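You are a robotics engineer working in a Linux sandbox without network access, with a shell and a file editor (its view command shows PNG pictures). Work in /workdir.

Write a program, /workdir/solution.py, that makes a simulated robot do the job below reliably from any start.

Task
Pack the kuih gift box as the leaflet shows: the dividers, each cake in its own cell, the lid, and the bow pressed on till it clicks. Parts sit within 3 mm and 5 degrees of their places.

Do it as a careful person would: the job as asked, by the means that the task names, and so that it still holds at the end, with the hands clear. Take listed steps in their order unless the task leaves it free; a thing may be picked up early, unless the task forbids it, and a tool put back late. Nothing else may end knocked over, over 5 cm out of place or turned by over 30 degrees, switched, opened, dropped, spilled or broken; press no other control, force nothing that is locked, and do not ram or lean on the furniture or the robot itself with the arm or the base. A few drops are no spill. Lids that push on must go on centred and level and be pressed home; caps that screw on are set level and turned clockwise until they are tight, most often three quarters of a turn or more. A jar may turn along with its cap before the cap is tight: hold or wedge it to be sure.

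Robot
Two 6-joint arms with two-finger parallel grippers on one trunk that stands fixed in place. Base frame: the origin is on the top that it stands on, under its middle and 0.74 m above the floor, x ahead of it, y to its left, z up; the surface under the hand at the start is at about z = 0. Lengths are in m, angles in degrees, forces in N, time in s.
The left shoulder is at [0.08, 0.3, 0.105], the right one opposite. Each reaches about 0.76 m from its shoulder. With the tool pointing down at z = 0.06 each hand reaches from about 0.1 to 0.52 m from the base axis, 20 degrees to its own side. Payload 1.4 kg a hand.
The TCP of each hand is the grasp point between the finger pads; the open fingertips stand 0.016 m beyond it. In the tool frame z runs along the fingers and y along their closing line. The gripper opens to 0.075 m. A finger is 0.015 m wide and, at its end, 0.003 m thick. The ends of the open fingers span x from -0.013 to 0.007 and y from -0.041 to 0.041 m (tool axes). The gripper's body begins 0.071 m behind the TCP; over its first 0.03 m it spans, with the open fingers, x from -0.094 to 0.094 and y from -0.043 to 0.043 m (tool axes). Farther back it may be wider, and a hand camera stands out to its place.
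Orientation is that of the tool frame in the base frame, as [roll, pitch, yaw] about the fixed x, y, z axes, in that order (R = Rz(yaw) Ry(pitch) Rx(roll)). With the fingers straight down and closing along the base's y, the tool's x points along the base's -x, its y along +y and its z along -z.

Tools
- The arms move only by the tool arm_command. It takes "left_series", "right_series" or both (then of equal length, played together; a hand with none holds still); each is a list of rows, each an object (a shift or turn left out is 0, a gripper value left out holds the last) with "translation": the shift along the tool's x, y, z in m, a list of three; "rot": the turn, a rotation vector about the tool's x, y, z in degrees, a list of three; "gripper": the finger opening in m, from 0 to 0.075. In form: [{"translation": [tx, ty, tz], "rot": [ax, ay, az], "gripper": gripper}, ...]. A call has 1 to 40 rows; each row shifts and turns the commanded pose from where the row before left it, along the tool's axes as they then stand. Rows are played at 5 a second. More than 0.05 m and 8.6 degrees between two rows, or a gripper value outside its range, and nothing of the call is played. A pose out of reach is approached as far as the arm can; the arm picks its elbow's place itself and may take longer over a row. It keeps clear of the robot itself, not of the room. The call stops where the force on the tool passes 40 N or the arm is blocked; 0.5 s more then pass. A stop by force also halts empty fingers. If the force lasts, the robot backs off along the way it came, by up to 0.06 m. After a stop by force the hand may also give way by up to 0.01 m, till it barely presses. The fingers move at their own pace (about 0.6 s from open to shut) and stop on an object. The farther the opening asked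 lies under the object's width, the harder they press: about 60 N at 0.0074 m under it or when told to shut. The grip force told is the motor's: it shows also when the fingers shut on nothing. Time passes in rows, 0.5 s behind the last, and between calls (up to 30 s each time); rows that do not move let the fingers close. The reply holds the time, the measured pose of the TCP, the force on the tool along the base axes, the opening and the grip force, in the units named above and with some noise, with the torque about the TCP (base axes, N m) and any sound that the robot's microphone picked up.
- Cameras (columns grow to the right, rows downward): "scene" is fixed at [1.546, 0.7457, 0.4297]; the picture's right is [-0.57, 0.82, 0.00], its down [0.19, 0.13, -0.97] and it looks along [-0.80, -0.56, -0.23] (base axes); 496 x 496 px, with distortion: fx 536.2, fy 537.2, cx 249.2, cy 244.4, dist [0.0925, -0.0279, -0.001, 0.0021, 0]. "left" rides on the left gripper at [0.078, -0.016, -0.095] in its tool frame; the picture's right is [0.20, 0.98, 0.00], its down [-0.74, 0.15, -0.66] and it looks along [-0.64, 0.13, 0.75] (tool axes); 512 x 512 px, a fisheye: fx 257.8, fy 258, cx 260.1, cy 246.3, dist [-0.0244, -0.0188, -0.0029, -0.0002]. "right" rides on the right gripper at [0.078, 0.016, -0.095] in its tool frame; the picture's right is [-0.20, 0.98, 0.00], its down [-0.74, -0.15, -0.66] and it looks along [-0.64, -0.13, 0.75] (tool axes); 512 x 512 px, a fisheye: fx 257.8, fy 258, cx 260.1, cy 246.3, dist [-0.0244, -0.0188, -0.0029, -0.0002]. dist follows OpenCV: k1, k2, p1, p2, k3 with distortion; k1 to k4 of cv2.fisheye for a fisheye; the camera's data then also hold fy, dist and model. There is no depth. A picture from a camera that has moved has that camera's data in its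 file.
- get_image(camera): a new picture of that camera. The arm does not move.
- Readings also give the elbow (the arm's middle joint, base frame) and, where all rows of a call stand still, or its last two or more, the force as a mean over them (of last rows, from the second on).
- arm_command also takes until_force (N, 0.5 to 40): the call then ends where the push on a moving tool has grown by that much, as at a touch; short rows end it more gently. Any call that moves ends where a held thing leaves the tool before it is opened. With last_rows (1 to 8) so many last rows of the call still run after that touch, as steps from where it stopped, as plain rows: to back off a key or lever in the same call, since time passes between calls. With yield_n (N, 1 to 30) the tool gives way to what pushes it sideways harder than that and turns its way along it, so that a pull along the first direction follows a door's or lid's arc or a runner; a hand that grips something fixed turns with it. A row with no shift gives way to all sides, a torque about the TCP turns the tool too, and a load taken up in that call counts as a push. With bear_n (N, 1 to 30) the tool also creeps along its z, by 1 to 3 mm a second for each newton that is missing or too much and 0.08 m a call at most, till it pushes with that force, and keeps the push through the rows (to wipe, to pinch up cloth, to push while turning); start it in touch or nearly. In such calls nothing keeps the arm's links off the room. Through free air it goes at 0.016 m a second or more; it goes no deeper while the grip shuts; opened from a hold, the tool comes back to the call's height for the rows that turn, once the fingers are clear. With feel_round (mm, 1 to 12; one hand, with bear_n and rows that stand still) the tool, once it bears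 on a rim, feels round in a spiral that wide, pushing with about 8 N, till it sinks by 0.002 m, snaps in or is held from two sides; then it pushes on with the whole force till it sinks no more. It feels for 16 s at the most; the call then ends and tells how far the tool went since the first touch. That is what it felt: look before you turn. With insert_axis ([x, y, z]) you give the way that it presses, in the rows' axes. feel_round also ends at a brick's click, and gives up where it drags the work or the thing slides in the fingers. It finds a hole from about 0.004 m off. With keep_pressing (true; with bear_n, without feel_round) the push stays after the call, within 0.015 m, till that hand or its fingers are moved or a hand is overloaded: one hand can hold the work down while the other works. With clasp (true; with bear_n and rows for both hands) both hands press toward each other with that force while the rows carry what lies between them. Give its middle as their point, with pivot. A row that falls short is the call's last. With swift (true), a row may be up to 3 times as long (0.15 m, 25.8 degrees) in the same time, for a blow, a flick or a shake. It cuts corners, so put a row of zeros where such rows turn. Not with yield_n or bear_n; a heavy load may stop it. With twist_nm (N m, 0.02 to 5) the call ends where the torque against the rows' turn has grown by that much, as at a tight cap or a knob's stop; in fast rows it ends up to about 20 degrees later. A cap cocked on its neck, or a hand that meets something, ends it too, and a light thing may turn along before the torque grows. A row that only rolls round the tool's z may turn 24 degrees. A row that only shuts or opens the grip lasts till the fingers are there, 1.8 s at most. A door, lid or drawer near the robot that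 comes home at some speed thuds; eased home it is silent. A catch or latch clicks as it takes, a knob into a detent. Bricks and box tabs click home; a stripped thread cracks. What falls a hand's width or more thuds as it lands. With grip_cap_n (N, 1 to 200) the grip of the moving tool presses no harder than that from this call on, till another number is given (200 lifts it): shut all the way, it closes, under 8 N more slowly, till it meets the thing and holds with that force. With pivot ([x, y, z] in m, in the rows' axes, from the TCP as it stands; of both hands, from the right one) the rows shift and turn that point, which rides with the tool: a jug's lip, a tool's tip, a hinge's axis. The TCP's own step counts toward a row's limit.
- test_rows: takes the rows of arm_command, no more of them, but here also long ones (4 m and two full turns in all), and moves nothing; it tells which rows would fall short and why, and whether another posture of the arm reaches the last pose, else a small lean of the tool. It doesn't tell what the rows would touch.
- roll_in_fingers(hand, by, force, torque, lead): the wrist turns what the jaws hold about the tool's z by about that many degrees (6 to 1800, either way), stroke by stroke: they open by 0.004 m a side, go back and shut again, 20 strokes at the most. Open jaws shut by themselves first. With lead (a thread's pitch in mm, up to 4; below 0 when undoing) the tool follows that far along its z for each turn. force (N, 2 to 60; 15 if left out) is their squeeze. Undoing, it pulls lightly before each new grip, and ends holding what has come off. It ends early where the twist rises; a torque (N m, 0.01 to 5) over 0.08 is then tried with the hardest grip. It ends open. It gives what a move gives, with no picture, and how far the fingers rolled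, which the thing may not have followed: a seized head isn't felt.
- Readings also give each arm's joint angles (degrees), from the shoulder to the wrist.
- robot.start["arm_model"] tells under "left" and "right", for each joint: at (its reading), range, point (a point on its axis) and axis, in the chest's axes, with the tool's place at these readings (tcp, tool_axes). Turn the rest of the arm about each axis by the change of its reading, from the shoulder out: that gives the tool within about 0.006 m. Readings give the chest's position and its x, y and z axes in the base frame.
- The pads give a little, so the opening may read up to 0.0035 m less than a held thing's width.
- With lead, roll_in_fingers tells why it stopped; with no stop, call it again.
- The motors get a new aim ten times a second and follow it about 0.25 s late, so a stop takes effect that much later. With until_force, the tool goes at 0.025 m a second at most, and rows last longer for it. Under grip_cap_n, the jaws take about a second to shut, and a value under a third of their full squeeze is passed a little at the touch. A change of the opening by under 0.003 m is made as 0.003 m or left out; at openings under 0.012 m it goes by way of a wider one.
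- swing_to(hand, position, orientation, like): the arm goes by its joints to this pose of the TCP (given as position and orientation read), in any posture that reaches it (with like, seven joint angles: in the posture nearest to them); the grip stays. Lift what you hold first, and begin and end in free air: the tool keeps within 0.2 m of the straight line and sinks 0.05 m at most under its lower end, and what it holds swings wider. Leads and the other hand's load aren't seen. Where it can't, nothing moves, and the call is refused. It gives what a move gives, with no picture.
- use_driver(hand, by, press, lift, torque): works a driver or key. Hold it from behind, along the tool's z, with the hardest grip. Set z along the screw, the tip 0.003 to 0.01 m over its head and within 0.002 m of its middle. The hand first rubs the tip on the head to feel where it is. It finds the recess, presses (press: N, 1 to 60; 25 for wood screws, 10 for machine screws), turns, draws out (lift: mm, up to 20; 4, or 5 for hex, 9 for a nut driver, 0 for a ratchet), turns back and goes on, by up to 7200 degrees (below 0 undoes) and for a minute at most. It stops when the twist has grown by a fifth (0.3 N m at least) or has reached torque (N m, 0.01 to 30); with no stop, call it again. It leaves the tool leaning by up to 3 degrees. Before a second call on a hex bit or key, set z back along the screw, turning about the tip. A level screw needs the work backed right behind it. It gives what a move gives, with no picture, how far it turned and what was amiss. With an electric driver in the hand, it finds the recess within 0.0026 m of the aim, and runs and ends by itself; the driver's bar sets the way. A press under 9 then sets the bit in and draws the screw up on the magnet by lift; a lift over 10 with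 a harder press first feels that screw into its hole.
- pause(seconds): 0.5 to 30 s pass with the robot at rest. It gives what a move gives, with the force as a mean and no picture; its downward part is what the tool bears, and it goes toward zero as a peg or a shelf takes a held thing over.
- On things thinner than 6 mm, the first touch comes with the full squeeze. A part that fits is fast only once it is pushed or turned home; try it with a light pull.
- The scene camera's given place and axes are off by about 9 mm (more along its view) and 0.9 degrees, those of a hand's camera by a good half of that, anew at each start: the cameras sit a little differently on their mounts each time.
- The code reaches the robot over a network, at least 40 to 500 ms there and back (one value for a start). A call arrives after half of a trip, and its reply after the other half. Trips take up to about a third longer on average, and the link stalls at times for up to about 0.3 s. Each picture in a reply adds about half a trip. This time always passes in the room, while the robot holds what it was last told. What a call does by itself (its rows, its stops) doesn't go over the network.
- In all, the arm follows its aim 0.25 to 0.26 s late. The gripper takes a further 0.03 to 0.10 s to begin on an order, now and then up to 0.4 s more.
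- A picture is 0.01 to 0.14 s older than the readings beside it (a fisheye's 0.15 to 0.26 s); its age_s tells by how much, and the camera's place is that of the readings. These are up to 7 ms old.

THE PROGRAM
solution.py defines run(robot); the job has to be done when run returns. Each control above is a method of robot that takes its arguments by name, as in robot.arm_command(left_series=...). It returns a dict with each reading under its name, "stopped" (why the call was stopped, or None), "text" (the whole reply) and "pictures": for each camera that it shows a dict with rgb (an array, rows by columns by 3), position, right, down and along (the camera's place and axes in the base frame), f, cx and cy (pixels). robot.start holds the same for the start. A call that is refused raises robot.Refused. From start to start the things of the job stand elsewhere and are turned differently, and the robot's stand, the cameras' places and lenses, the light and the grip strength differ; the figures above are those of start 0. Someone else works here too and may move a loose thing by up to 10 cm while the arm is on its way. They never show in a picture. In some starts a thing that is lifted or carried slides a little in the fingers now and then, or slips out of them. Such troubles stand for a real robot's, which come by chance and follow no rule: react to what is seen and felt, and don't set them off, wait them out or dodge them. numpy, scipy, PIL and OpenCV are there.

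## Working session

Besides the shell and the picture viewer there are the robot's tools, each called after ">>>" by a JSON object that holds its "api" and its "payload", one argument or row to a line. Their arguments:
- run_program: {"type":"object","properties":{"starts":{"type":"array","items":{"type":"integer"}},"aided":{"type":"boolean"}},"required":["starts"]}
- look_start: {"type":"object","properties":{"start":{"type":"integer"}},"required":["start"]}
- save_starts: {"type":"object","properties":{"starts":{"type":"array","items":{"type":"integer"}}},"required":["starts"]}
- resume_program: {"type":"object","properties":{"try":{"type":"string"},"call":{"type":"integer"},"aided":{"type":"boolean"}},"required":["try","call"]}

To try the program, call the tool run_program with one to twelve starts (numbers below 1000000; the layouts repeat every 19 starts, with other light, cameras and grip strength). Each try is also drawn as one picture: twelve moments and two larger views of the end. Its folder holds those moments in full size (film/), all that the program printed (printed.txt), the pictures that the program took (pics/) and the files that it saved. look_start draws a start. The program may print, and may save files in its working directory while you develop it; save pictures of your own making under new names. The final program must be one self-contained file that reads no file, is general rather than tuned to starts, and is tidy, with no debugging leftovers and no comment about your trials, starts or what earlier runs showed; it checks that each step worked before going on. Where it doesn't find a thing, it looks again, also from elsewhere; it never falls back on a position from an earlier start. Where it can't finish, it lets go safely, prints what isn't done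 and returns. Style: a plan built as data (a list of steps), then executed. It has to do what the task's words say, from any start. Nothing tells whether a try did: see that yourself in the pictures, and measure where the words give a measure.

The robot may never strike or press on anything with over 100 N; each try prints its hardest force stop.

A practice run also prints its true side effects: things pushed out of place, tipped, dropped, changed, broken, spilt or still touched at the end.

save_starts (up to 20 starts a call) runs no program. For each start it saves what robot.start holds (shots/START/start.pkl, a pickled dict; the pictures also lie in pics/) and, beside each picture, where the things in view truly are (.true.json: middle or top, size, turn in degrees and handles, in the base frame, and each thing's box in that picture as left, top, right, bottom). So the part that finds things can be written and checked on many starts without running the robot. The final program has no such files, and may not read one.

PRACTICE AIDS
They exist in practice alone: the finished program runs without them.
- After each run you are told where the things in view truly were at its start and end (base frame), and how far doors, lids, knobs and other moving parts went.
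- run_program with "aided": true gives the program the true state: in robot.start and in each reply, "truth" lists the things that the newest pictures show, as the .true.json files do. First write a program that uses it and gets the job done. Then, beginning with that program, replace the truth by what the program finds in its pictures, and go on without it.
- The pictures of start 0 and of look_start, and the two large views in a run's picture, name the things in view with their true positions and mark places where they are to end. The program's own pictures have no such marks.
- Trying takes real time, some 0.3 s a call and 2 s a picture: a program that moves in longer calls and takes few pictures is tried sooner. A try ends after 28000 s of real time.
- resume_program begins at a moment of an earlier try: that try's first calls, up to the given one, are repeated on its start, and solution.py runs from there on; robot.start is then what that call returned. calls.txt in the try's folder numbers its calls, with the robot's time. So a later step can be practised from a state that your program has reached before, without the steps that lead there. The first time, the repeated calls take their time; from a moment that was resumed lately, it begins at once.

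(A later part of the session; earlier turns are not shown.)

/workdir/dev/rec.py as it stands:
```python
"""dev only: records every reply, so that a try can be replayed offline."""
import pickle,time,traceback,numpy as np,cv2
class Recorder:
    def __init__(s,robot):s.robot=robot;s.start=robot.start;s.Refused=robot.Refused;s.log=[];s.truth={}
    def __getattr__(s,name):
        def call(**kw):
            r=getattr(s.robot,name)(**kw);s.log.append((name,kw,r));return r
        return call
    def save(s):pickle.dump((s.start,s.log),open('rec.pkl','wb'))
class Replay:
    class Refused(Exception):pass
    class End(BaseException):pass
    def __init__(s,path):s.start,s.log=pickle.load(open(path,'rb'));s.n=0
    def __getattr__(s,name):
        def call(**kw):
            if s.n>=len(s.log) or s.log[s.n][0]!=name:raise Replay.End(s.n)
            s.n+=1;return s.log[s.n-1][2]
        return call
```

```bash
cd /workdir; ls; ls dev; wc -l dev/src/*.py; cat dev/build.py; cat dev/harness.py; cat dev/x3.py
```

```text
dev
pics
runs
shots
solution.py
start0
__pycache__
arm0.py
arm1.py
arm2.py
base.py
box1.pkl
box1.py
box2.pkl
box2.py
build.py
col1.py
data.py
dbg.py
det1.py
ed.py
fing1.py
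fing2.py
fing3.py
fing4.py
fr1.py
fr2.py
geo.py
geo2.py
harness.py
jl.py
jl2.py
k2.py
kin.py
lay.png
lay3.py
layouts.py
layouts2.py
leaf1.py
m0.png
m12.png
m18.png
m6.png
models.py
mont.py
o21.pkl
o26.pkl
off.py
plot.py
px.pkl
rec.py
rect.py
rp.py
sim.py
sol.py
src
stiff.py
sur1.py
t.py
tint1.py
v.png
vis.py
world.pkl
x1.py
x2.py
x3.py
z.png
  185 dev/src/a_geometry.py
  168 dev/src/b_things.py
  260 dev/src/c_seeing.py
  159 dev/src/d_belief.py
   77 dev/src/e_eye.py
  134 dev/src/f_arm.py
  175 dev/src/g_world.py
  153 dev/src/h_moves.py
  223 dev/src/i_ways.py
  226 dev/src/j_work.py
   29 dev/src/k_plan.py
 1789 total
import glob,sys
def source(upto='z'):
    return '\n\n'.join(open(f).read().rstrip('\n')+'\n' for f in sorted(glob.glob('/workdir/dev/src/*.py')) if f.split('/')[-1][0]<=upto)
def load(upto='z',name='sol'):
    open(f'/workdir/dev/{name}.py','w').write(source(upto))
if __name__=='__main__':
    load()
    if len(sys.argv)>1:open('/workdir/solution.py','w').write(source() if sys.argv[1]=='final' else open(sys.argv[1]).read())
"""dev: runs a function on a Packer with logging, drawn pictures, checkpoints and a recording."""
import sys,os,time,traceback,pickle,copy;sys.path.insert(0,'/workdir/dev')
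import sol,dbg,cv2,numpy as np
from sol import *
from rec import Recorder,Replay
np.set_printoptions(precision=1,suppress=True,linewidth=200)
U=spread(1,1,1,1,1,1)
LOG=[];CFG=dict(out='.',draw=True,base=0)
def log(*a):LOG.append(' '.join(str(x) for x in a))
def say(*a):log(*a);print(*a)
def calls(R):return CFG['base']+(len(R.log) if isinstance(R,Recorder) else R.n)
def patch(cls,name):
    def deco(f):
        old=getattr(cls,name);old=getattr(old,'orig',old)
        def new(s,*a,**k):return f(old,s,*a,**k)
        new.orig=old;setattr(cls,name,new)
    return deco
@patch(World,'look')
def _(f,W,arm,*wanted):
    r=f(W,arm,*wanted)
    log('look',W.looks,arm.side,dbg.tracks(W,wanted) if wanted else '','MISSED '+','.join(dbg.short(t) for t in W.things if t.missed) if any(t.missed for t in W.things) else '', 'inhand %s'%(untwist(arm.held.local)/U) if arm.held else '')
    if CFG['draw']:cv2.imwrite(f"{CFG['out']}/L{W.looks:03d}.jpg",dbg.draw(W,arm,sol),[1,88])
    return r
@patch(World,'judge')
def _(f,W,arm,node,*a):
    m=f(W,arm,node,*a);node.latest=dbg.Brief(m);return m
@patch(Arm,'send')
def _(f,a,poses,grip=None,**kw):
    try:r=f(a,poses,grip,**kw);return r
    except Exception as e:r=repr(e);raise
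    finally:
        if 'r' in locals():
            e=a.told(a.reply)
            ex=[x for x in a.reply['text'].split('\n') if not x.startswith(('left','right','time','chest'))]
            log(' ',calls(a.robot),'t%.0f'%a.reply['time'],a.side[0],len(poses),'p',a.pose[:3,3]*1e3,'lag',(poses[-1]-e)[:3,3]*1e3,'F',a.force,'w%.1f g%.1f'%(a.opening*1e3,a.reply[a.side+'_grip_force']),r or '',' '.join(ex)[:200])
@patch(Arm,'follow')
def _(f,a,path,stride,**kw):
    r=f(a,path,stride,**kw);g=a.chain.tool(np.array(path[-1]));e=a.chain.tool(a.q)
    LOG[-1]+=' miss %s %.1f'%((e-g)[:3,3]*1e3,sol.apart(e,g)[1]/DEG);return r
@patch(Setback,'__init__')
def _(f,e,*a):
    f(e,*a);log('SETBACK',a[0])
class P(pickle.Pickler):
    def persistent_id(s,o):
        if isinstance(o,(Recorder,Replay)):return 'robot'
        if isinstance(o,(View,Match)):return 'none'
        if isinstance(o,Shape):return 'none'
        if isinstance(o,Step):return PLAN.index(o) if o in PLAN else None
        if isinstance(o,dict) and 'pictures' in o:return 'reply'
def ck(W,name):
    log('CK',name,calls(W.robot))
    with open(f"{CFG['out']}/ck_{name}.pkl",'wb') as f:P(f).dump((calls(W.robot),W))
def load(path,R):
    class Un(pickle.Unpickler):
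        def persistent_load(s,i):return PLAN[i] if isinstance(i,int) else dict(robot=R,none=None,reply=R.start)[i]
    CFG['base'],W=Un(open(path,'rb')).load()
    for t in W.things:t.shape,t.bulk=SHAPES[t.kind],BULKS[t.kind]
    return W
def main(robot,job,out='.',resume=None):
    CFG.update(out=out,base=0);LOG.clear()
    R=robot if isinstance(robot,Replay) else Recorder(robot);W=load('/workdir/runs/'+resume,R) if resume else Packer(R);t0=time.time()
    try:job(W)
    except Replay.End as e:print('replay ends at',e)
    except Exception:
        print(traceback.format_exc()[-500:])
    print('real %.0fs cpu %.0fs looks %d calls %d'%(time.time()-t0,time.process_time(),W.looks,calls(R)))
    open(out+'/log.txt','w').write('\n'.join(LOG)+'\n')
    if R is not robot:R.save();ck(W,'end')
    return W
def err(W,way):return untwist(inv(W.box.pose@way.place)@way.thing.pose)/U
@patch(Packer,'way')
def _(f,W,step,things=None):
    w=f(W,step,things)
    if things is None:log('WAY',step.kind,w and '%s %.1f tilt %.0f at %s'%(w.arm.side,w.cost,np.arccos(-w.grasp[2,2])/DEG,w.grasp[:3,3]*1e3))
    return w
@patch(Packer,'sits')
def _(f,W,step):
    r=f(W,step);t=W.packed[step];e=untwist(inv(W.seat(t,step.place))@t.pose);T=inv(W.seat(t,step.place))@t.pose
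    log('SITS',step.kind,r,T[:3,3]*1e3,'tilt %.1f yaw %.1f'%(np.arccos(min(T[2,2],1))/DEG,wrap(yaw_of(T),np.pi/2)/DEG));return r
@patch(Packer,'stand')
def _(f,W,steps):
    t=time.process_time();r=f(W,steps)
    log('STAND',len(steps),r and '%s %s %.0f -> %s %.0f rel %.0f'%(r[1].side,r[0][0,:2,3]*1e3,yaw_of(r[0][0])/DEG,r[0][-1,:2,3]*1e3,yaw_of(r[0][-1])/DEG,r[3]/DEG),'%.0fs'%(time.process_time()-t));return r
def steps(W,ks):
    for k in ks:ck(W,k);W.do(PLAN,k)
    print('; '.join(l[5:] for l in LOG if l.startswith('SITS')))
import sys;sys.path.insert(0,'/workdir/dev')
from harness import *
def job(W):
    steps(W,[14])
def run(robot):main(robot,job,resume='015_start2/ck_14.pkl')
```

```bash
cd /workdir/dev/src; cat a_geometry.py b_things.py c_seeing.py
```

```text
import functools
import itertools
from dataclasses import dataclass

import cv2
import numpy as np
from scipy.sparse.csgraph import dijkstra
from scipy.spatial import ConvexHull
from scipy.spatial.transform import Rotation

DEBUG = False
MM = 0.001
DEG = np.pi / 180


# ---------------------------------------------------------------- rigid motions

def frame(p=(0, 0, 0), R=np.eye(3)):
    """The 4 x 4 pose with origin p and axes R; either may be a stack."""
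    p, R = np.asarray(p, float), np.asarray(R, float)
    T = np.zeros(np.broadcast_shapes(p.shape[:-1], R.shape[:-2]) + (4, 4))
    T[..., :3, :3], T[..., :3, 3], T[..., 3, 3] = R, p, 1
    return T


def about(axis, angle):
    """The turn about the x, y or z axis (0, 1, 2), as a pose."""
    angle = np.asarray(angle, float)
    T, i, j = np.zeros(angle.shape + (4, 4)), (axis + 1) % 3, (axis + 2) % 3
    T[..., axis, axis] = T[..., 3, 3] = 1
    T[..., i, i] = T[..., j, j] = np.cos(angle)
    T[..., j, i], T[..., i, j] = np.sin(angle), -np.sin(angle)
    return T


def shift(x=0., y=0., z=0.):
    return frame(np.stack(np.broadcast_arrays(x, y, z), -1))


def flat(x, y, yaw=0., z=0.):
    return shift(x, y, z) @ about(2, yaw)


def yaw_of(T):
    return np.arctan2(T[..., 1, 0], T[..., 0, 0])


def inv(T):
    R = np.swapaxes(T[..., :3, :3], -1, -2)
    return frame(-(R @ T[..., :3, 3:])[..., 0], R)


def apply(T, points):
    """Points (n x 3) carried by a pose, or by each of a stack of poses."""
    return np.asarray(points) @ np.swapaxes(T[..., :3, :3], -1, -2) + T[..., None, :3, 3]


def twist(x):
    """The pose for six numbers: a shift and a rotation vector."""
    x = np.array(x, float)
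    return frame(x[..., :3], Rotation.from_rotvec(x[..., 3:]).as_matrix())


def untwist(T):
    return np.concatenate([T[..., :3, 3], Rotation.from_matrix(T[..., :3, :3]).as_rotvec()], -1)


def apart(a, b):
    """The distance and the angle between two poses."""
    step = untwist(inv(a) @ b)
    return np.array([norm(step[:3]), norm(step[3:])])


def adjoint(T):
    """Carries a small twist from a pose's own axes to its parent's."""
    R, A = T[:3, :3], np.zeros((6, 6))
    A[:3, :3], A[3:, 3:], A[:3, 3:] = R, R, np.cross(T[:3, 3], R.T).T
    return A


def norm(v):
    return np.linalg.norm(v, axis=-1)


def unit(v):
    return v / (norm(v)[..., None] + 1e-12)


def wrap(angle, period=2 * np.pi):
    return (angle + period / 2) % period - period / 2


def spread(*values):
    """Six standard deviations, given in mm and degrees."""
    return np.array(values) * np.repeat([MM, DEG], 3)


# ---------------------------------------------------------------- shapes

class Shape:
    """A union of convex solids, each given as (stuff, corners in mm[, whether its outline is used])."""

    def __init__(self, solids):
        self.solids = solids
        self.stuff = np.array([STUFF.index(solid[0]) for solid in solids])
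        self.corners = [np.array(solid[1], float) * MM for solid in solids]
        planes, edges, owners = [], [], []
        for k, (solid, V) in enumerate(zip(solids, self.corners)):
            hull = ConvexHull(V)
            planes.append(np.unique(hull.equations.round(6) + 0., axis=0))
            for i, (triangle, neighbours) in enumerate(zip(hull.simplices, hull.neighbors)):
                for corner, j in enumerate(neighbours):
                    a, b = hull.equations[[i, j], :3]
                    if j > i and a @ b < .9999:
                        edges.append([*V[np.delete(triangle, corner)], a, b])
                        owners.append(k)
        self.planes = np.array([np.resize(p, (max(map(len, planes)), 4)) for p in planes])
        self.edges, self.owners = np.array(edges), np.array(owners)
        self.traced = np.array([len(solid) < 3 or solid[2] for solid in solids])
        every = np.concatenate(self.corners)
        self.low, self.high = every.min(0), every.max(0)
        self.middle, self.radius = (self.low + self.high) / 2, norm(self.high - self.low) / 2

    def hit(self, eye, rays):
        """How far along each ray the shape begins (inf if it is missed), and the stuff met there."""
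        far, stuff = np.full(len(rays), np.inf), np.zeros(len(rays), int)
        near = norm(np.cross(self.middle - eye, unit(rays))) < self.radius
        if near.any():
            slope = np.tensordot(rays[near], self.planes[..., :3], (1, 2))
            t = -(self.planes @ np.r_[eye, 1]) / np.where(slope == 0, 1e-12, slope)
            enter, leave = np.where(slope < 0, t, 0).max(-1), np.where(slope >= 0, t, np.inf).min(-1)
            enter = np.where((enter < leave) & (enter > 0), enter, np.inf)
            far[near], stuff[near] = enter.min(1), self.stuff[enter.argmin(1)]
        return far, stuff

    def gap(self, pose, balls):
        """The least room between the shape and each set of balls (x, y, z, radius), never overstated."""
        local = (balls[..., :3] - pose[:3, 3]) @ pose[:3, :3]
        far = norm(np.maximum(abs(local - self.middle) - (self.high - self.low) / 2, 0))
        near = far < balls[..., 3] + .03
        if near.any():
            sides = (np.tensordot(local[near], self.planes[..., :3], (1, 2)) + self.planes[..., 3]).max(-1).min(-1)
            far[near] = np.where(far[near] > 0, np.maximum(far[near], sides), sides)
        return (far - balls[..., 3]).min(-1)

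    def balls(self):
        """Small balls strung along the shape's edges."""
        points = np.concatenate([np.linspace(a, b, int(norm(b - a) / .015) + 2) for a, b in self.edges[:, :2]])
        points = points[np.unique((points / .008).round(), axis=0, return_index=True)[1]]
        return np.insert(points, 3, MM, 1)


def carry(T, balls):
    centres = apply(T, balls[:, :3])
    return np.concatenate([centres, np.broadcast_to(balls[:, 3:], centres.shape[:-1] + (1,))], -1)


def between(start, end, parts):
    """Poses at these parts of the straight way from one pose to another."""
    parts = np.asarray(parts, float)[:, None]
    turn = twist(parts * untwist(frame(R=end[:3, :3] @ start[:3, :3].T)))[:, :3, :3]
    return frame(start[:3, 3] + parts * (end - start)[:3, 3], turn @ start[:3, :3])


def brick(xs, ys, zs):
    return list(itertools.product(xs, ys, zs))


def lathe(profile, sides=16):
    """Corners of a round solid with this (radius, height) profile."""
    angles = np.arange(sides) * 2 * np.pi / sides
    grow = 2 / (1 + np.cos(np.pi / sides))
    return [(grow * r * np.cos(a), grow * r * np.sin(a), z) for r, z in profile for a in angles]


def slab(half, corner, zs):
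    """Corners of a square layer with cut corners."""
    return [(sx * x, sy * y, z) for sx, sy, z in brick((1, -1), (1, -1), zs)
            for x, y in ((half, half - corner), (half - corner, half))]


def fourfold(solids):
    return [(stuff, apply(about(2, k * np.pi / 2), corners), *rest)
            for k in range(4) for stuff, corners, *rest in solids]
# Colours as they look where the table has the first of them.
COLOUR = dict(table=(185, 150, 140), far=(170, 168, 152), hand=(55, 52, 50), card=(50, 47, 44), floor=(58, 55, 52),
              rib=(140, 122, 75), wood=(100, 70, 36), lemon=(165, 122, 38), white=(175, 168, 152),
              gold=(175, 130, 45), steel=(130, 122, 115), leaf=(58, 98, 35), pink=(205, 100, 135),
              yellow=(160, 115, 30), blue=(78, 98, 158), green=(74, 135, 48), red=(160, 40, 28),
              rice=(125, 122, 102), ribbon=(32, 100, 55), paper=(205, 203, 190), print=(95, 92, 82))
STUFF = list(COLOUR)

PITCH = 61 * MM            # from cell to cell of the box
FLOOR = 6 * MM             # top of the box's floor
RIM = 38 * MM
LENGTH = 179 * MM          # of a divider
HEIGHT = 22 * MM
LID_SEAT = 26 * MM         # the lid's lower edge when it is on
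LID_TOP = 16 * MM
STUD_FOOT = 17.6 * MM      # where the bow rests, over the lid's lower edge


def box_shape():
    wall = [(x, side * y, z) for side in (1, -1) for z in (3, 37.5) for x, y in ((90, 90), (92.6, 91), (91.8, 91.8))]
    ribs = [('rib', [(x, slot + side * y, z) for x in (85.2, 90)
                     for y, z in ((2.1, 6), (5, 6), (2.1, 24.8), (4.4, 29.8), (5, 29.8))])
            for slot in (-30.5, 30.5) for side in (1, -1)]
    return Shape([('floor', brick((-90, 90), (-90, 90), (0, 6)), False)] + fourfold([('card', wall)] + ribs))


def divider_shape(stuff):
    return Shape([(stuff, [(side * x, y, z) for side in (1, -1) for y in (-1.5, 1.5)
                           for x, z in ((87, 0), (89.5, 2.3), (89.5, 20.5), (88, 22))])])


def rack_shape():
    blocks = [('wood', brick((x - 8, x + 8), (y - 5, y + 5), (6, 13.5)), False) for x in (-65, 65) for y in (-48, -16, 16, 48)]
    return Shape([('wood', brick((-76.4, 76.4), (-62.8, 55.8), (0, 6)))] + blocks)


def cake_shape(*layers):
    return Shape([(stuff, slab(16, 2.1, zs)) for stuff, zs in layers])


def on_leaflet(u, v, out=0):
    """The point u mm from the leaflet's left edge and v mm up from its foot; x points out of its face."""
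    return out - .485 * v, u - 214, .875 * v


STEP_PICTURES = [[(u + 102.5 * (k % 4), v - 88 * (k // 4)) for u, v in ((46, 249), (98, 237), (77, 191), (24, 207))]
                 for k in range(7)]
PICTURES = STEP_PICTURES + [[(90, 87), (158, 72), (133, 12), (66, 32)], [(283, 12), (352, 12), (352, 81), (283, 81)]]


def leaflet_shape():
    board = [on_leaflet(*corner) for corner in brick((0, 428), (0, 303), (-3, 0))]
    return Shape([('paper', board)] + [('print', [on_leaflet(u, v, out) for u, v in picture for out in (0, .3)])
                                       for picture in PICTURES])


# A finger from its tip back: tool z, x of its back edge, and y of its inner and outer faces (mm).
FINGER = [(14, -1, .2, 2.7), (8, -10, .2, 3.8), (0, -17, .2, 5.3), (-9, -25.6, .8, 6.7), (-16, -31.7, 1.2, 8.7),
          (-28, -43, 2, 13.8), (-40, -52, 2.5, 18.7), (-49, -58, 2.5, 22.5), (-72, -75, 2.5, 24)]
FRONT = 7                  # tool x of the fingers' front faces (mm)


@functools.lru_cache(64)
def hand_shape(opening):
    """The gripper at an opening given in mm."""
    fingers = [('hand', [(x, side * (opening / 2 + y), z) for z, back, inner, outer in FINGER[i:i + 2]
                         for x, y in ((FRONT, 0), (FRONT, outer), (back, inner), (back, inner + 1))], i < 7)
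               for side in (1, -1) for i in range(len(FINGER) - 1)]
    return Shape(fingers + [('hand', brick((-90, 8), (-70, 70), (-112, -64)), False),
                            ('hand', brick((-70, -7), (-32, 32), (-220, -112)), False)])


@functools.lru_cache(64)
def hand_balls(opening, camera_y):
    """Balls (x, y, z, radius) that fill the gripper and its camera at an opening given in mm."""
    table, balls = np.array(FINGER, float)[::-1], []
    for z in (13, 8, 2, -5, -13, -23, -36, -52):
        back, outer = (np.interp(z, table[:, 0], table[:, column]) for column in (1, 3))
        for x, r in ((FRONT - outer / 2, outer / 2), ((FRONT + back) / 2, outer / 3), (back + 2, 2)):
            balls += [(x, side * (opening / 2 + r), z, r) for side in (1, -1)]
    balls += [(x, y, -88, 24) for x in (-68, -44, -20) for y in (-35, 0, 35)]
    balls += [(-44, 0, -125, 36), (-44, 0, -166, 42), (-80, 0, -166, 32)]
    balls += [(78, camera_y, -95, 16), (52, camera_y, -112, 11), (26, camera_y / 2, -122, 11), (4, 0, -128, 14)]
    return np.array(balls) * MM


SHAPES = {
    'box': box_shape(),
    'yellow divider': divider_shape('lemon'),
    'white divider': divider_shape('white'),
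    'rack': rack_shape(),
    'leaflet': leaflet_shape(),
    'tray': Shape([('leaf', brick((-102, 102), (-102, 102), (0, 4)))] + fourfold(
        [('steel', [(x, side * (x - 2), z) for side in (1, -1) for x, z in ((102, 0), (102, 4), (109, 11), (112, 10))])])),
    'pink cake': cake_shape(('pink', (0, 28))),
    'yellow cake': cake_shape(('yellow', (0, 28))),
    'blue cake': cake_shape(('blue', (0, 10)), ('rice', (10, 16)), ('blue', (16, 28))),
    'green cake': cake_shape(('rice', (0, 16)), ('green', (16, 28))),
    'red cake': Shape([('red', lathe([(15.9, 0), (17.5, 8), (16.7, 15), (13.4, 21), (5, 26)]))]),
    'lid': Shape(fourfold([('gold', [(x, side * x, z) for x in (88.8, 92.9) for side in (1, -1) for z in (16, 16.3)])])
                 + [('gold', lathe([(14.2, 16), (14.2, 17.6)])), ('gold', lathe([(7.8, 17.6), (7.8, 31.3), (6.8, 32.3)]))]),
    'bow': Shape([('ribbon', lathe([(12.3, 0), (12.3, 17.2)])),
                  ('ribbon', lathe([(18, 17.2), (22.7, 22), (22.6, 27), (17, 32), (8, 36.8)]))]),
}

SLOTS = [('yellow divider', -48), ('yellow divider', -16), ('white divider', 16), ('white divider', 48)]
SHAPES['full rack'] = Shape(SHAPES['rack'].solids + [(stuff, np.add(corners, (0, y, 6)))
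                                                     for kind, y in SLOTS for stuff, corners in SHAPES[kind].solids])

# What an arm has to keep clear of, where that is more than the eye makes out.
BULKS = {
    'lid': Shape([('gold', brick((-97, 97), (-97, 97), (0, 16))), ('gold', lathe([(8, 16), (8, 32)], 8))]),
    'leaflet': Shape([('paper', [on_leaflet(u, v, 2) for u in (-4, 432) for v in (0, 307)] + brick([-195], (-216, 216), [0])),
                      ('far', brick((-400, -245), (-1500, 1500), (0, 1500)))]),
    'red cake': Shape([('red', lathe([(17.5, 0), (17.5, 26)], 8))]),
    'bow': Shape([('ribbon', lathe([(12.3, 0), (22.7, 20), (22.7, 30), (8, 37)], 8))]),
}
BULKS = SHAPES | BULKS
TRUNK = Shape([('hand', np.add(lathe([(50, 0), (50, 120)], 8), (30, 20, 0))),
               ('hand', np.add(lathe([(35, 120), (60, 900)], 8), (30, 20, 0)))]
              + [('hand', brick((0, 120), (y - 60, y + 60), (0, 90))) for y in (-300, 300)])


def square(half, z, count=4):
    """Points spread along the sides of a square."""
    side = [(half, y, z) for y in np.linspace(-half, half, 2 * count + 1)[1::2]]
    return np.concatenate([apply(about(2, k * np.pi / 2), side) for k in range(4)])


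def ring(radius, z, count=12):
    return lathe([(radius, z)], count)


def cake_look(tint):
    return 0, [(tint, True, ring(7, 22, 6)), (tint, False, ring(36, 14))]


def divider_look(tint):
    along = np.linspace(-70, 70, 8)
    return 180, [(tint, True, [(0, 0, 14)]), (tint, True, brick(along, [0], [14])),
                 (tint, False, brick(along, (-25, 25), [14])), (tint, False, brick((-115, 115), [0], [14]))]


# How each kind is first spotted: the turn after which it repeats (0: no turn is tried), and rows of
# (tint, whether these points have it, points in mm). The first row holds for any turn.
LOOKS = {
    'box': (0, [('dark', True, ring(75, 25)), ('dark', False, ring(145, 19, 24))]),
    'tray': (90, [('green', True, ring(40, 4) + ring(90, 4)), ('green', True, square(90, 4, 6)),
                  ('green', False, square(125, 8, 6))]),
    'full rack': (360, [('yellow', True, ring(30, 10)), ('yellow', True, brick((-50, -25, 0, 25, 50), (-48, -16), [20])),
                        ('pale', True, brick((-70, -35, 0, 35, 70), (16, 48), [22])),
< truncated lines 337-352 >
... rice=('pale', .7),
               red=('red', .85), ribbon=('ribbon', .8), paper=('pale', .95))
# ---------------------------------------------------------------- pictures

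PALETTE = np.array(list(COLOUR.values()), float)
SCATTER = .3 ** 2 * PALETTE[:, :, None] * PALETTE[:, None] + 9 ** 2 * np.eye(3)


def contrasts():
    """For each pair of stuffs, the mix of red, green and blue that steps by one between them in any shade."""
    step = PALETTE[:, None] - PALETTE
    mix = np.linalg.solve(SCATTER[:, None] + SCATTER, step[..., None])[..., 0]
    power = (mix * step).sum(-1, keepdims=True)
    return mix / np.maximum(power, 1.5), np.clip(power[..., 0] / 8, .1, 1) * (power[..., 0] > .2)


CONTRAST, PLAINNESS = contrasts()
HUES = dict(blue=(90, 165, .25), pink=(10, 65, .33), red=(-40, 10, .5), yellow=(-102, -45, .27),
            green=(-142, -102, .3), ribbon=(-178, -138, .3))    # from and to in degrees, least saturation


class View:
    """A fisheye picture, balanced on the table's colour. Points are given in the camera's axes."""

    def __init__(self, picture, pose, balance):
        self.focus = np.array([picture['f'], picture['fy']])
        self.centre, self.bend = np.array([picture['cx'], picture['cy']]), np.r_[picture['dist'][::-1], 1]
        rgb = picture['rgb'].astype(np.float32)
        self.pixels = np.dstack(np.meshgrid(*map(np.arange, rgb.shape[1::-1])))
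        self.lit = (norm(self.pixels - self.centre) < 262).astype(np.uint8)
        self.clear = self.lit.copy()
        self.balance = self.table_colour(rgb[::4, ::4], pose, balance)
        self.image = rgb * (PALETTE[0] / self.balance).astype(np.float32)

    def table_colour(self, rgb, pose, known):
        rays = self.rays(self.pixels[::4, ::4]) @ pose[:3, :3].T
        red, green, blue = np.moveaxis(rgb + 1, -1, 0)
        pink = ((rays[..., 2] < -pose[2, 3]) & (green > 50) & (red > 1.06 * green) & (red < 1.5 * green)
                & (red * blue > 1.02 * green ** 2) & (blue < 1.15 * green))
        if pink.sum() < 100:
            return known
        return np.median(rgb[pink & (green >= np.median(green[pink]))], axis=0)

    def project(self, points):
        r = np.hypot(points[..., 0], points[..., 1]) + 1e-12
        angle = np.arctan2(r, points[..., 2])
        scale = angle * np.polyval(self.bend, np.minimum(angle, 1.3) ** 2) / r
        return points[..., :2] * scale[..., None] * self.focus + self.centre

    def rays(self, pixels):
        xy = (pixels - self.centre) / self.focus
        angle = r = norm(xy)[..., None] + 1e-12
        for _ in range(6):
            angle = r / np.polyval(self.bend, np.minimum(angle, 1.3) ** 2)
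        return np.concatenate([xy * np.sin(angle) / r, np.cos(angle)], -1)

    @staticmethod
    def sample(image, pixels, how=cv2.INTER_LINEAR):
        count = pixels.size // 2
        spots = np.zeros((count // 512 + 1, 512, 2), np.float32)
        spots.reshape(-1, 2)[:count] = pixels.reshape(-1, 2)
        values = cv2.remap(image, spots, None, how).reshape((-1,) + image.shape[2:])
        return values[:count].reshape(pixels.shape[:-1] + image.shape[2:])

    def sees(self, pixels):
        return self.sample(self.clear, pixels, cv2.INTER_NEAREST) > 0

    def cover(self, shape, pose, margin=3):
        """Marks the pixels as hidden that a shape stands in front of."""
        t = np.linspace(0, 1, 16)[:, None, None]
        for k in range(len(shape.stuff)):
            edges = shape.edges[shape.owners == k]
            points = apply(pose, (edges[:, 0] * (1 - t) + edges[:, 1] * t).reshape(-1, 3))
            points = points[points[:, 2] > .05 * norm(points)]
            if len(points):
                hull = cv2.convexHull(self.project(points).round().astype(np.int32))
                cv2.fillConvexPoly(self.clear, hull, 0)
                cv2.polylines(self.clear, [hull], True, 0, 2 * margin)

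    def soft(self):
        return cv2.GaussianBlur(self.image, None, 1.5)

    def tints(self):
        """For each tint a picture that tells how much each pixel has it, from 0 to 1."""
        image = cv2.GaussianBlur(self.image, None, .7)
        red, green, blue = np.moveaxis(np.log(image + 8), -1, 0)
        warm, cool, light = red - green - .08, blue - green + .06, image.mean(-1)
        hue, strength = np.arctan2(cool, warm) / DEG, np.hypot(warm, cool)
        tints = {name: (hue > low) & (hue < high) & (strength > least) for name, (low, high, least) in HUES.items()}
        tints.update(table=(warm > .065) & (warm < .32) & (abs(cool + .03) < .14) & (light > 60),
                     dark=(light < 70) & (strength < .35), pale=(warm < .07) & (strength < .38) & (light > 55),
                     bright=np.clip(image[..., 1] / cv2.blur(image[..., 1], (25, 25)) - .8, 0, .5) * 2,
                     gilt=np.clip((cv2.medianBlur(cool, 5) + cv2.blur(cool, (15, 15))) / 2 - cool - .02, 0, .08) / .08)
        tints['paper'] = tints['pale'] & (light > .7 * cv2.dilate(light, np.ones((31, 31))))
        return {name: cv2.GaussianBlur(tint.astype(np.float32), None, .8) for name, tint in tints.items()}

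    def spot(self, look, camera, free, places, count):
        """The likeliest poses of a thing with this look at the given places, judged by the free pixels."""
        period, rows = look
        free = free.astype(np.float32)

        def rate(poses, tint, wanted, points):
            pixels = self.project(apply(inv(camera) @ poses, np.array(points) * MM))
            seen, has = self.sample(free, pixels), self.sample(self.tints[tint], pixels)
            return ((seen * (has if wanted else 1 - has)).mean(-1) + .05) / (seen.mean(-1) + .25)

        poses = flat(*places.T, np.arctan2(*(camera[:2, 3] - places).T[::-1]))
        poses = poses[rate(poses, *rows[0]) > .45]
        if period == 360:
            poses = poses[np.argsort(norm(poses[:, :3, 3] - camera[:3, 3]))[:1500]]
        turns = about(2, np.arange(0, period or 1, 6) * DEG)
        scores = np.ones((len(turns), len(poses)))
        for done, row in enumerate(rows, 1):
            alive = np.nonzero(scores > .3 ** done * .5)
            scores[alive] *= rate(poses[alive[1]] @ turns[alive[0]], *row)
            scores[scores < .45 ** len(rows)] = 0
        found, apart = [], max(norm(np.array(rows[1][2])[:, :2]).mean() * MM / 2, .03)
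        while len(found) < count and scores.size and scores.max() > 0:
            turn, place = np.unravel_index(scores.argmax(), scores.shape)
            found.append((poses[place] @ turns[turn], scores.max() ** (1 / len(rows))))
            scores[:, norm(poses[:, :3, 3] - poses[place, :3, 3]) < apart] = 0
        return found

    def agreement(self, shape, pose, scene):
        """How many pixels of a shape should show, and the share of them that have its tints."""
        corners = self.project(apply(pose, np.concatenate(shape.corners))).clip(0, 511)
        low, size = corners.min(0), np.ptp(corners, axis=0) + 1e-6
        pixels = low + size * np.random.default_rng(0).random((1200, 2))
        pixels = pixels[self.sees(pixels)]
        rays = self.rays(pixels)
        depth, stuff = first_hit([(shape, pose)], rays)
        shows = np.isfinite(depth)
        shows[shows] = depth[shows] < first_hit(scene, rays[shows])[0]
        has = [self.sample(self.tints[tint], pixels[shows & (stuff == STUFF.index(name))]) / usual
               for name, (tint, usual) in TINT_OF.items() if STUFF.index(name) in shape.stuff]
        has = np.concatenate(has + [np.zeros(0)])
        return len(has) * size.prod() / 1200, has.sum() / max(len(has), 1)


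def first_hit(scene, rays):
    """Distance and stuff of what each camera ray meets first in a scene: a list of (shape, pose)."""
    depth, stuff = np.full(len(rays), np.inf), np.full(len(rays), STUFF.index('far'))
    for shape, pose in scene:
        far, met = shape.hit(-pose[:3, 3] @ pose[:3, :3], rays @ pose[:3, :3])
        depth, stuff = np.minimum(depth, far), np.where(far < depth, met, stuff)
    return depth, stuff


class Outline:
    """Points along the visible outline of a shape, with the colour step to be expected across each."""

    def __init__(self, view, shape, pose, scene):
        eye = -pose[:3, 3] @ pose[:3, :3]
        facing = np.einsum('nkj,nj->nk', shape.edges[:, 2:], eye - shape.edges[:, 0])
        rim = (facing[:, 0] * facing[:, 1] < 0) & shape.traced[shape.owners]
        edges, owners = shape.edges[rim], shape.owners[rim]
        lengths = norm(view.project(apply(pose, edges[:, 1])) - view.project(apply(pose, edges[:, 0])))
        ends = np.cumsum(np.minimum(lengths, 300))
        gap = np.clip(ends[-1] / 400, 2, 5)
        steps = np.interp(np.arange(.5 * gap, ends[-1] + gap / 2, gap), np.r_[0, ends], np.arange(len(ends) + 1))
        index = np.minimum(steps.astype(int), len(ends) - 1)
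        a, b, n1, n2 = np.moveaxis(edges[index], 1, 0)
        points = a + (b - a) * (steps - index)[:, None]
        out = unit(np.cross(b - a, points - eye))
        out *= np.sign((out * (n1 + n2)).sum(1))[:, None]
        far = norm(points - eye)
        on, beside = apply(pose, points), apply(pose, points + out * far[:, None] * 1.5 / view.focus[0])
        depth, back = first_hit([(shape, pose), *scene], unit(np.r_[on, beside]))
        stuff, back = shape.stuff[owners[index]], back[len(on):]
        face = np.where(facing[rim][index, :1] > 0, n1, n2)
        mirrors = (stuff == STUFF.index('card')) & (face[:, 2] < .5) & ((face * (eye - points)).sum(1) < .6 * far)
        keep = (view.sees(view.project(on)) & (depth[:len(on)] > far - .8 * MM) & ~mirrors
                & (depth[len(on):] > far - 4 * MM) & (PLAINNESS[stuff, back] > 0))
        self.view, self.gap = view, gap
        self.points, self.along, self.out = points[keep], unit(b - a)[keep], out[keep]
        self.stuff, self.back = stuff[keep], back[keep]
        self.contrast = CONTRAST[self.stuff, self.back]

    def pixels(self, pose):
        """Where the points lie in the picture, and their outward normals there."""
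        at, ahead, outside = (self.view.project(apply(pose, self.points + 1e-4 * step))
                              for step in (0, self.along, self.out))
        normal = unit((ahead - at)[..., ::-1] * [1, -1])
        return at, normal * np.sign(((outside - at) * normal).sum(-1, keepdims=True))

    def score(self, poses, width, most=70):
        """How well the colours on both sides of the outline agree, for each of a stack of poses."""
        pick = slice(None, None, len(self.points) // most + 1)
        normal = self.pixels(poses[0])[1][pick]
        at = self.view.project(apply(poses, self.points[pick]))
        inside, outside = at - width * normal, at + width * normal
        step = self.view.sample(self.view.soft, inside) - self.view.sample(self.view.soft, outside)
        step = np.clip((step * self.contrast[pick]).sum(-1), -.3, .7) / .7
        return np.where(self.view.sees(inside) & self.view.sees(outside), step, .15).mean(-1)

    def seek(self, pose, reach):
        """For each point the likeliest edge within reach pixels: (place, normal, trust)."""
        at, normal = self.pixels(pose)
        offsets = np.arange(-2 * reach - 4, 2 * reach + 5) / 2
        line = at[:, None] + offsets[:, None] * normal[:, None]
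        along = normal[:, None, ::-1] * [1, -1]
        profile = sum(self.view.sample(self.view.image, line + k * along) for k in (-1, 0, 1)) / 3
        profile = np.einsum('nsc,nc->ns', profile, self.contrast)
        profile[~self.view.sees(line)] = np.nan
        slope = (profile[:, :-6] + 2 * profile[:, 1:-5] + profile[:, 2:-4]
                 - profile[:, 4:-2] - 2 * profile[:, 5:-1] - profile[:, 6:]) / 4
        before, middle, after = slope[:, :-2], slope[:, 1:-1], slope[:, 2:]
        peak = np.where((middle >= before) & (middle > after), middle, 0)
        best = (np.clip(peak, 0, .5) * np.exp(-(offsets[4:-4] / reach) ** 2)).argmax(1)
        a, b, c, peak = (np.nan_to_num(v[np.arange(len(at)), best]) for v in (before, middle, after, peak))
        offset = offsets[4 + best] + .5 * np.clip((a - c) / np.minimum(2 * (a - 2 * b + c), -1e-6), -.5, .5)
        return at + offset[:, None] * normal, normal, np.clip((peak - .05) / .15, 0, 1)


class Match:
    """A shape's pose in a view, found from a guess with this covariance (as a twist in the shape's axes).

    offset is the twist from the guess, weight its information matrix, share the part of the outline seen.
    """

    def __init__(self, view, shape, guess, doubt, scene):
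        self.offset, self.weight, self.share, self.length = np.zeros(6), np.zeros((6, 6)), 0., 0.
        trace = lambda: Outline(view, shape, guess @ twist(self.offset), scene)
        outline, prior = trace(), np.linalg.inv(doubt)
        if len(outline.points) < 12:
            return
        self.search(outline, guess, doubt)
        for reach in (5, 4, 3, 2, 2):
            if reach in (5, 3):
                outline = trace()
            if len(outline.points) < 12:
                return
            edge, normal, trust = outline.seek(guess @ twist(self.offset), reach)
            poses = guess @ twist(self.offset + 1e-6 * np.eye(7, 6, -1))
            misses = ((view.project(apply(poses, outline.points)) - edge) * normal).sum(-1)
            miss, J, step = misses[0], (misses[1:] - misses[0]).T / 1e-6, np.zeros(6)
            for width in np.array([3, 2, 1.5, 1, 1, 1]) * max(reach / 4, .7):
                w = trust / (1 + ((miss + J @ step) / width) ** 2) ** 2 * outline.gap / 10
                self.weight = J.T @ (J * w[:, None])
                step = -np.linalg.solve(self.weight + prior, J.T @ (w * miss) + prior @ self.offset)
            self.offset = self.offset + step
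        self.outline, self.miss, self.trust = outline, miss + J @ step, trust
        self.share = np.average(trust * (abs(self.miss) < 1.2), weights=PLAINNESS[outline.stuff, outline.back])
        self.length = len(miss) * outline.gap
        self.pull = prior @ self.offset + self.weight @ self.offset

    def search(self, outline, guess, doubt):
        """Narrows a wide guess down by drawing poses and keeping those that fit the picture best."""
        draws, prior, cloud = np.random.default_rng(0), np.linalg.inv(doubt), doubt
        for _ in range(5):
            offsets = self.offset + draws.normal(size=(500, 6)) @ np.linalg.cholesky(cloud).T * 1.3
            offsets[0] = self.offset
            poses = guess @ twist(offsets)
            scatter = norm(outline.view.project(apply(poses[:40], outline.points[::5])).std(0)).mean()
            if scatter < 1.8:
                return
            score = outline.score(poses, np.clip(scatter / 5, 1.5, 4))
            best = offsets[np.argsort(.008 * (offsets @ prior * offsets).sum(1) - score)[:15]]
            self.offset = best[:3].mean(0) if scatter < 4 else best[0]
            cloud = .7 * np.cov(best.T) + .1 * cloud
```

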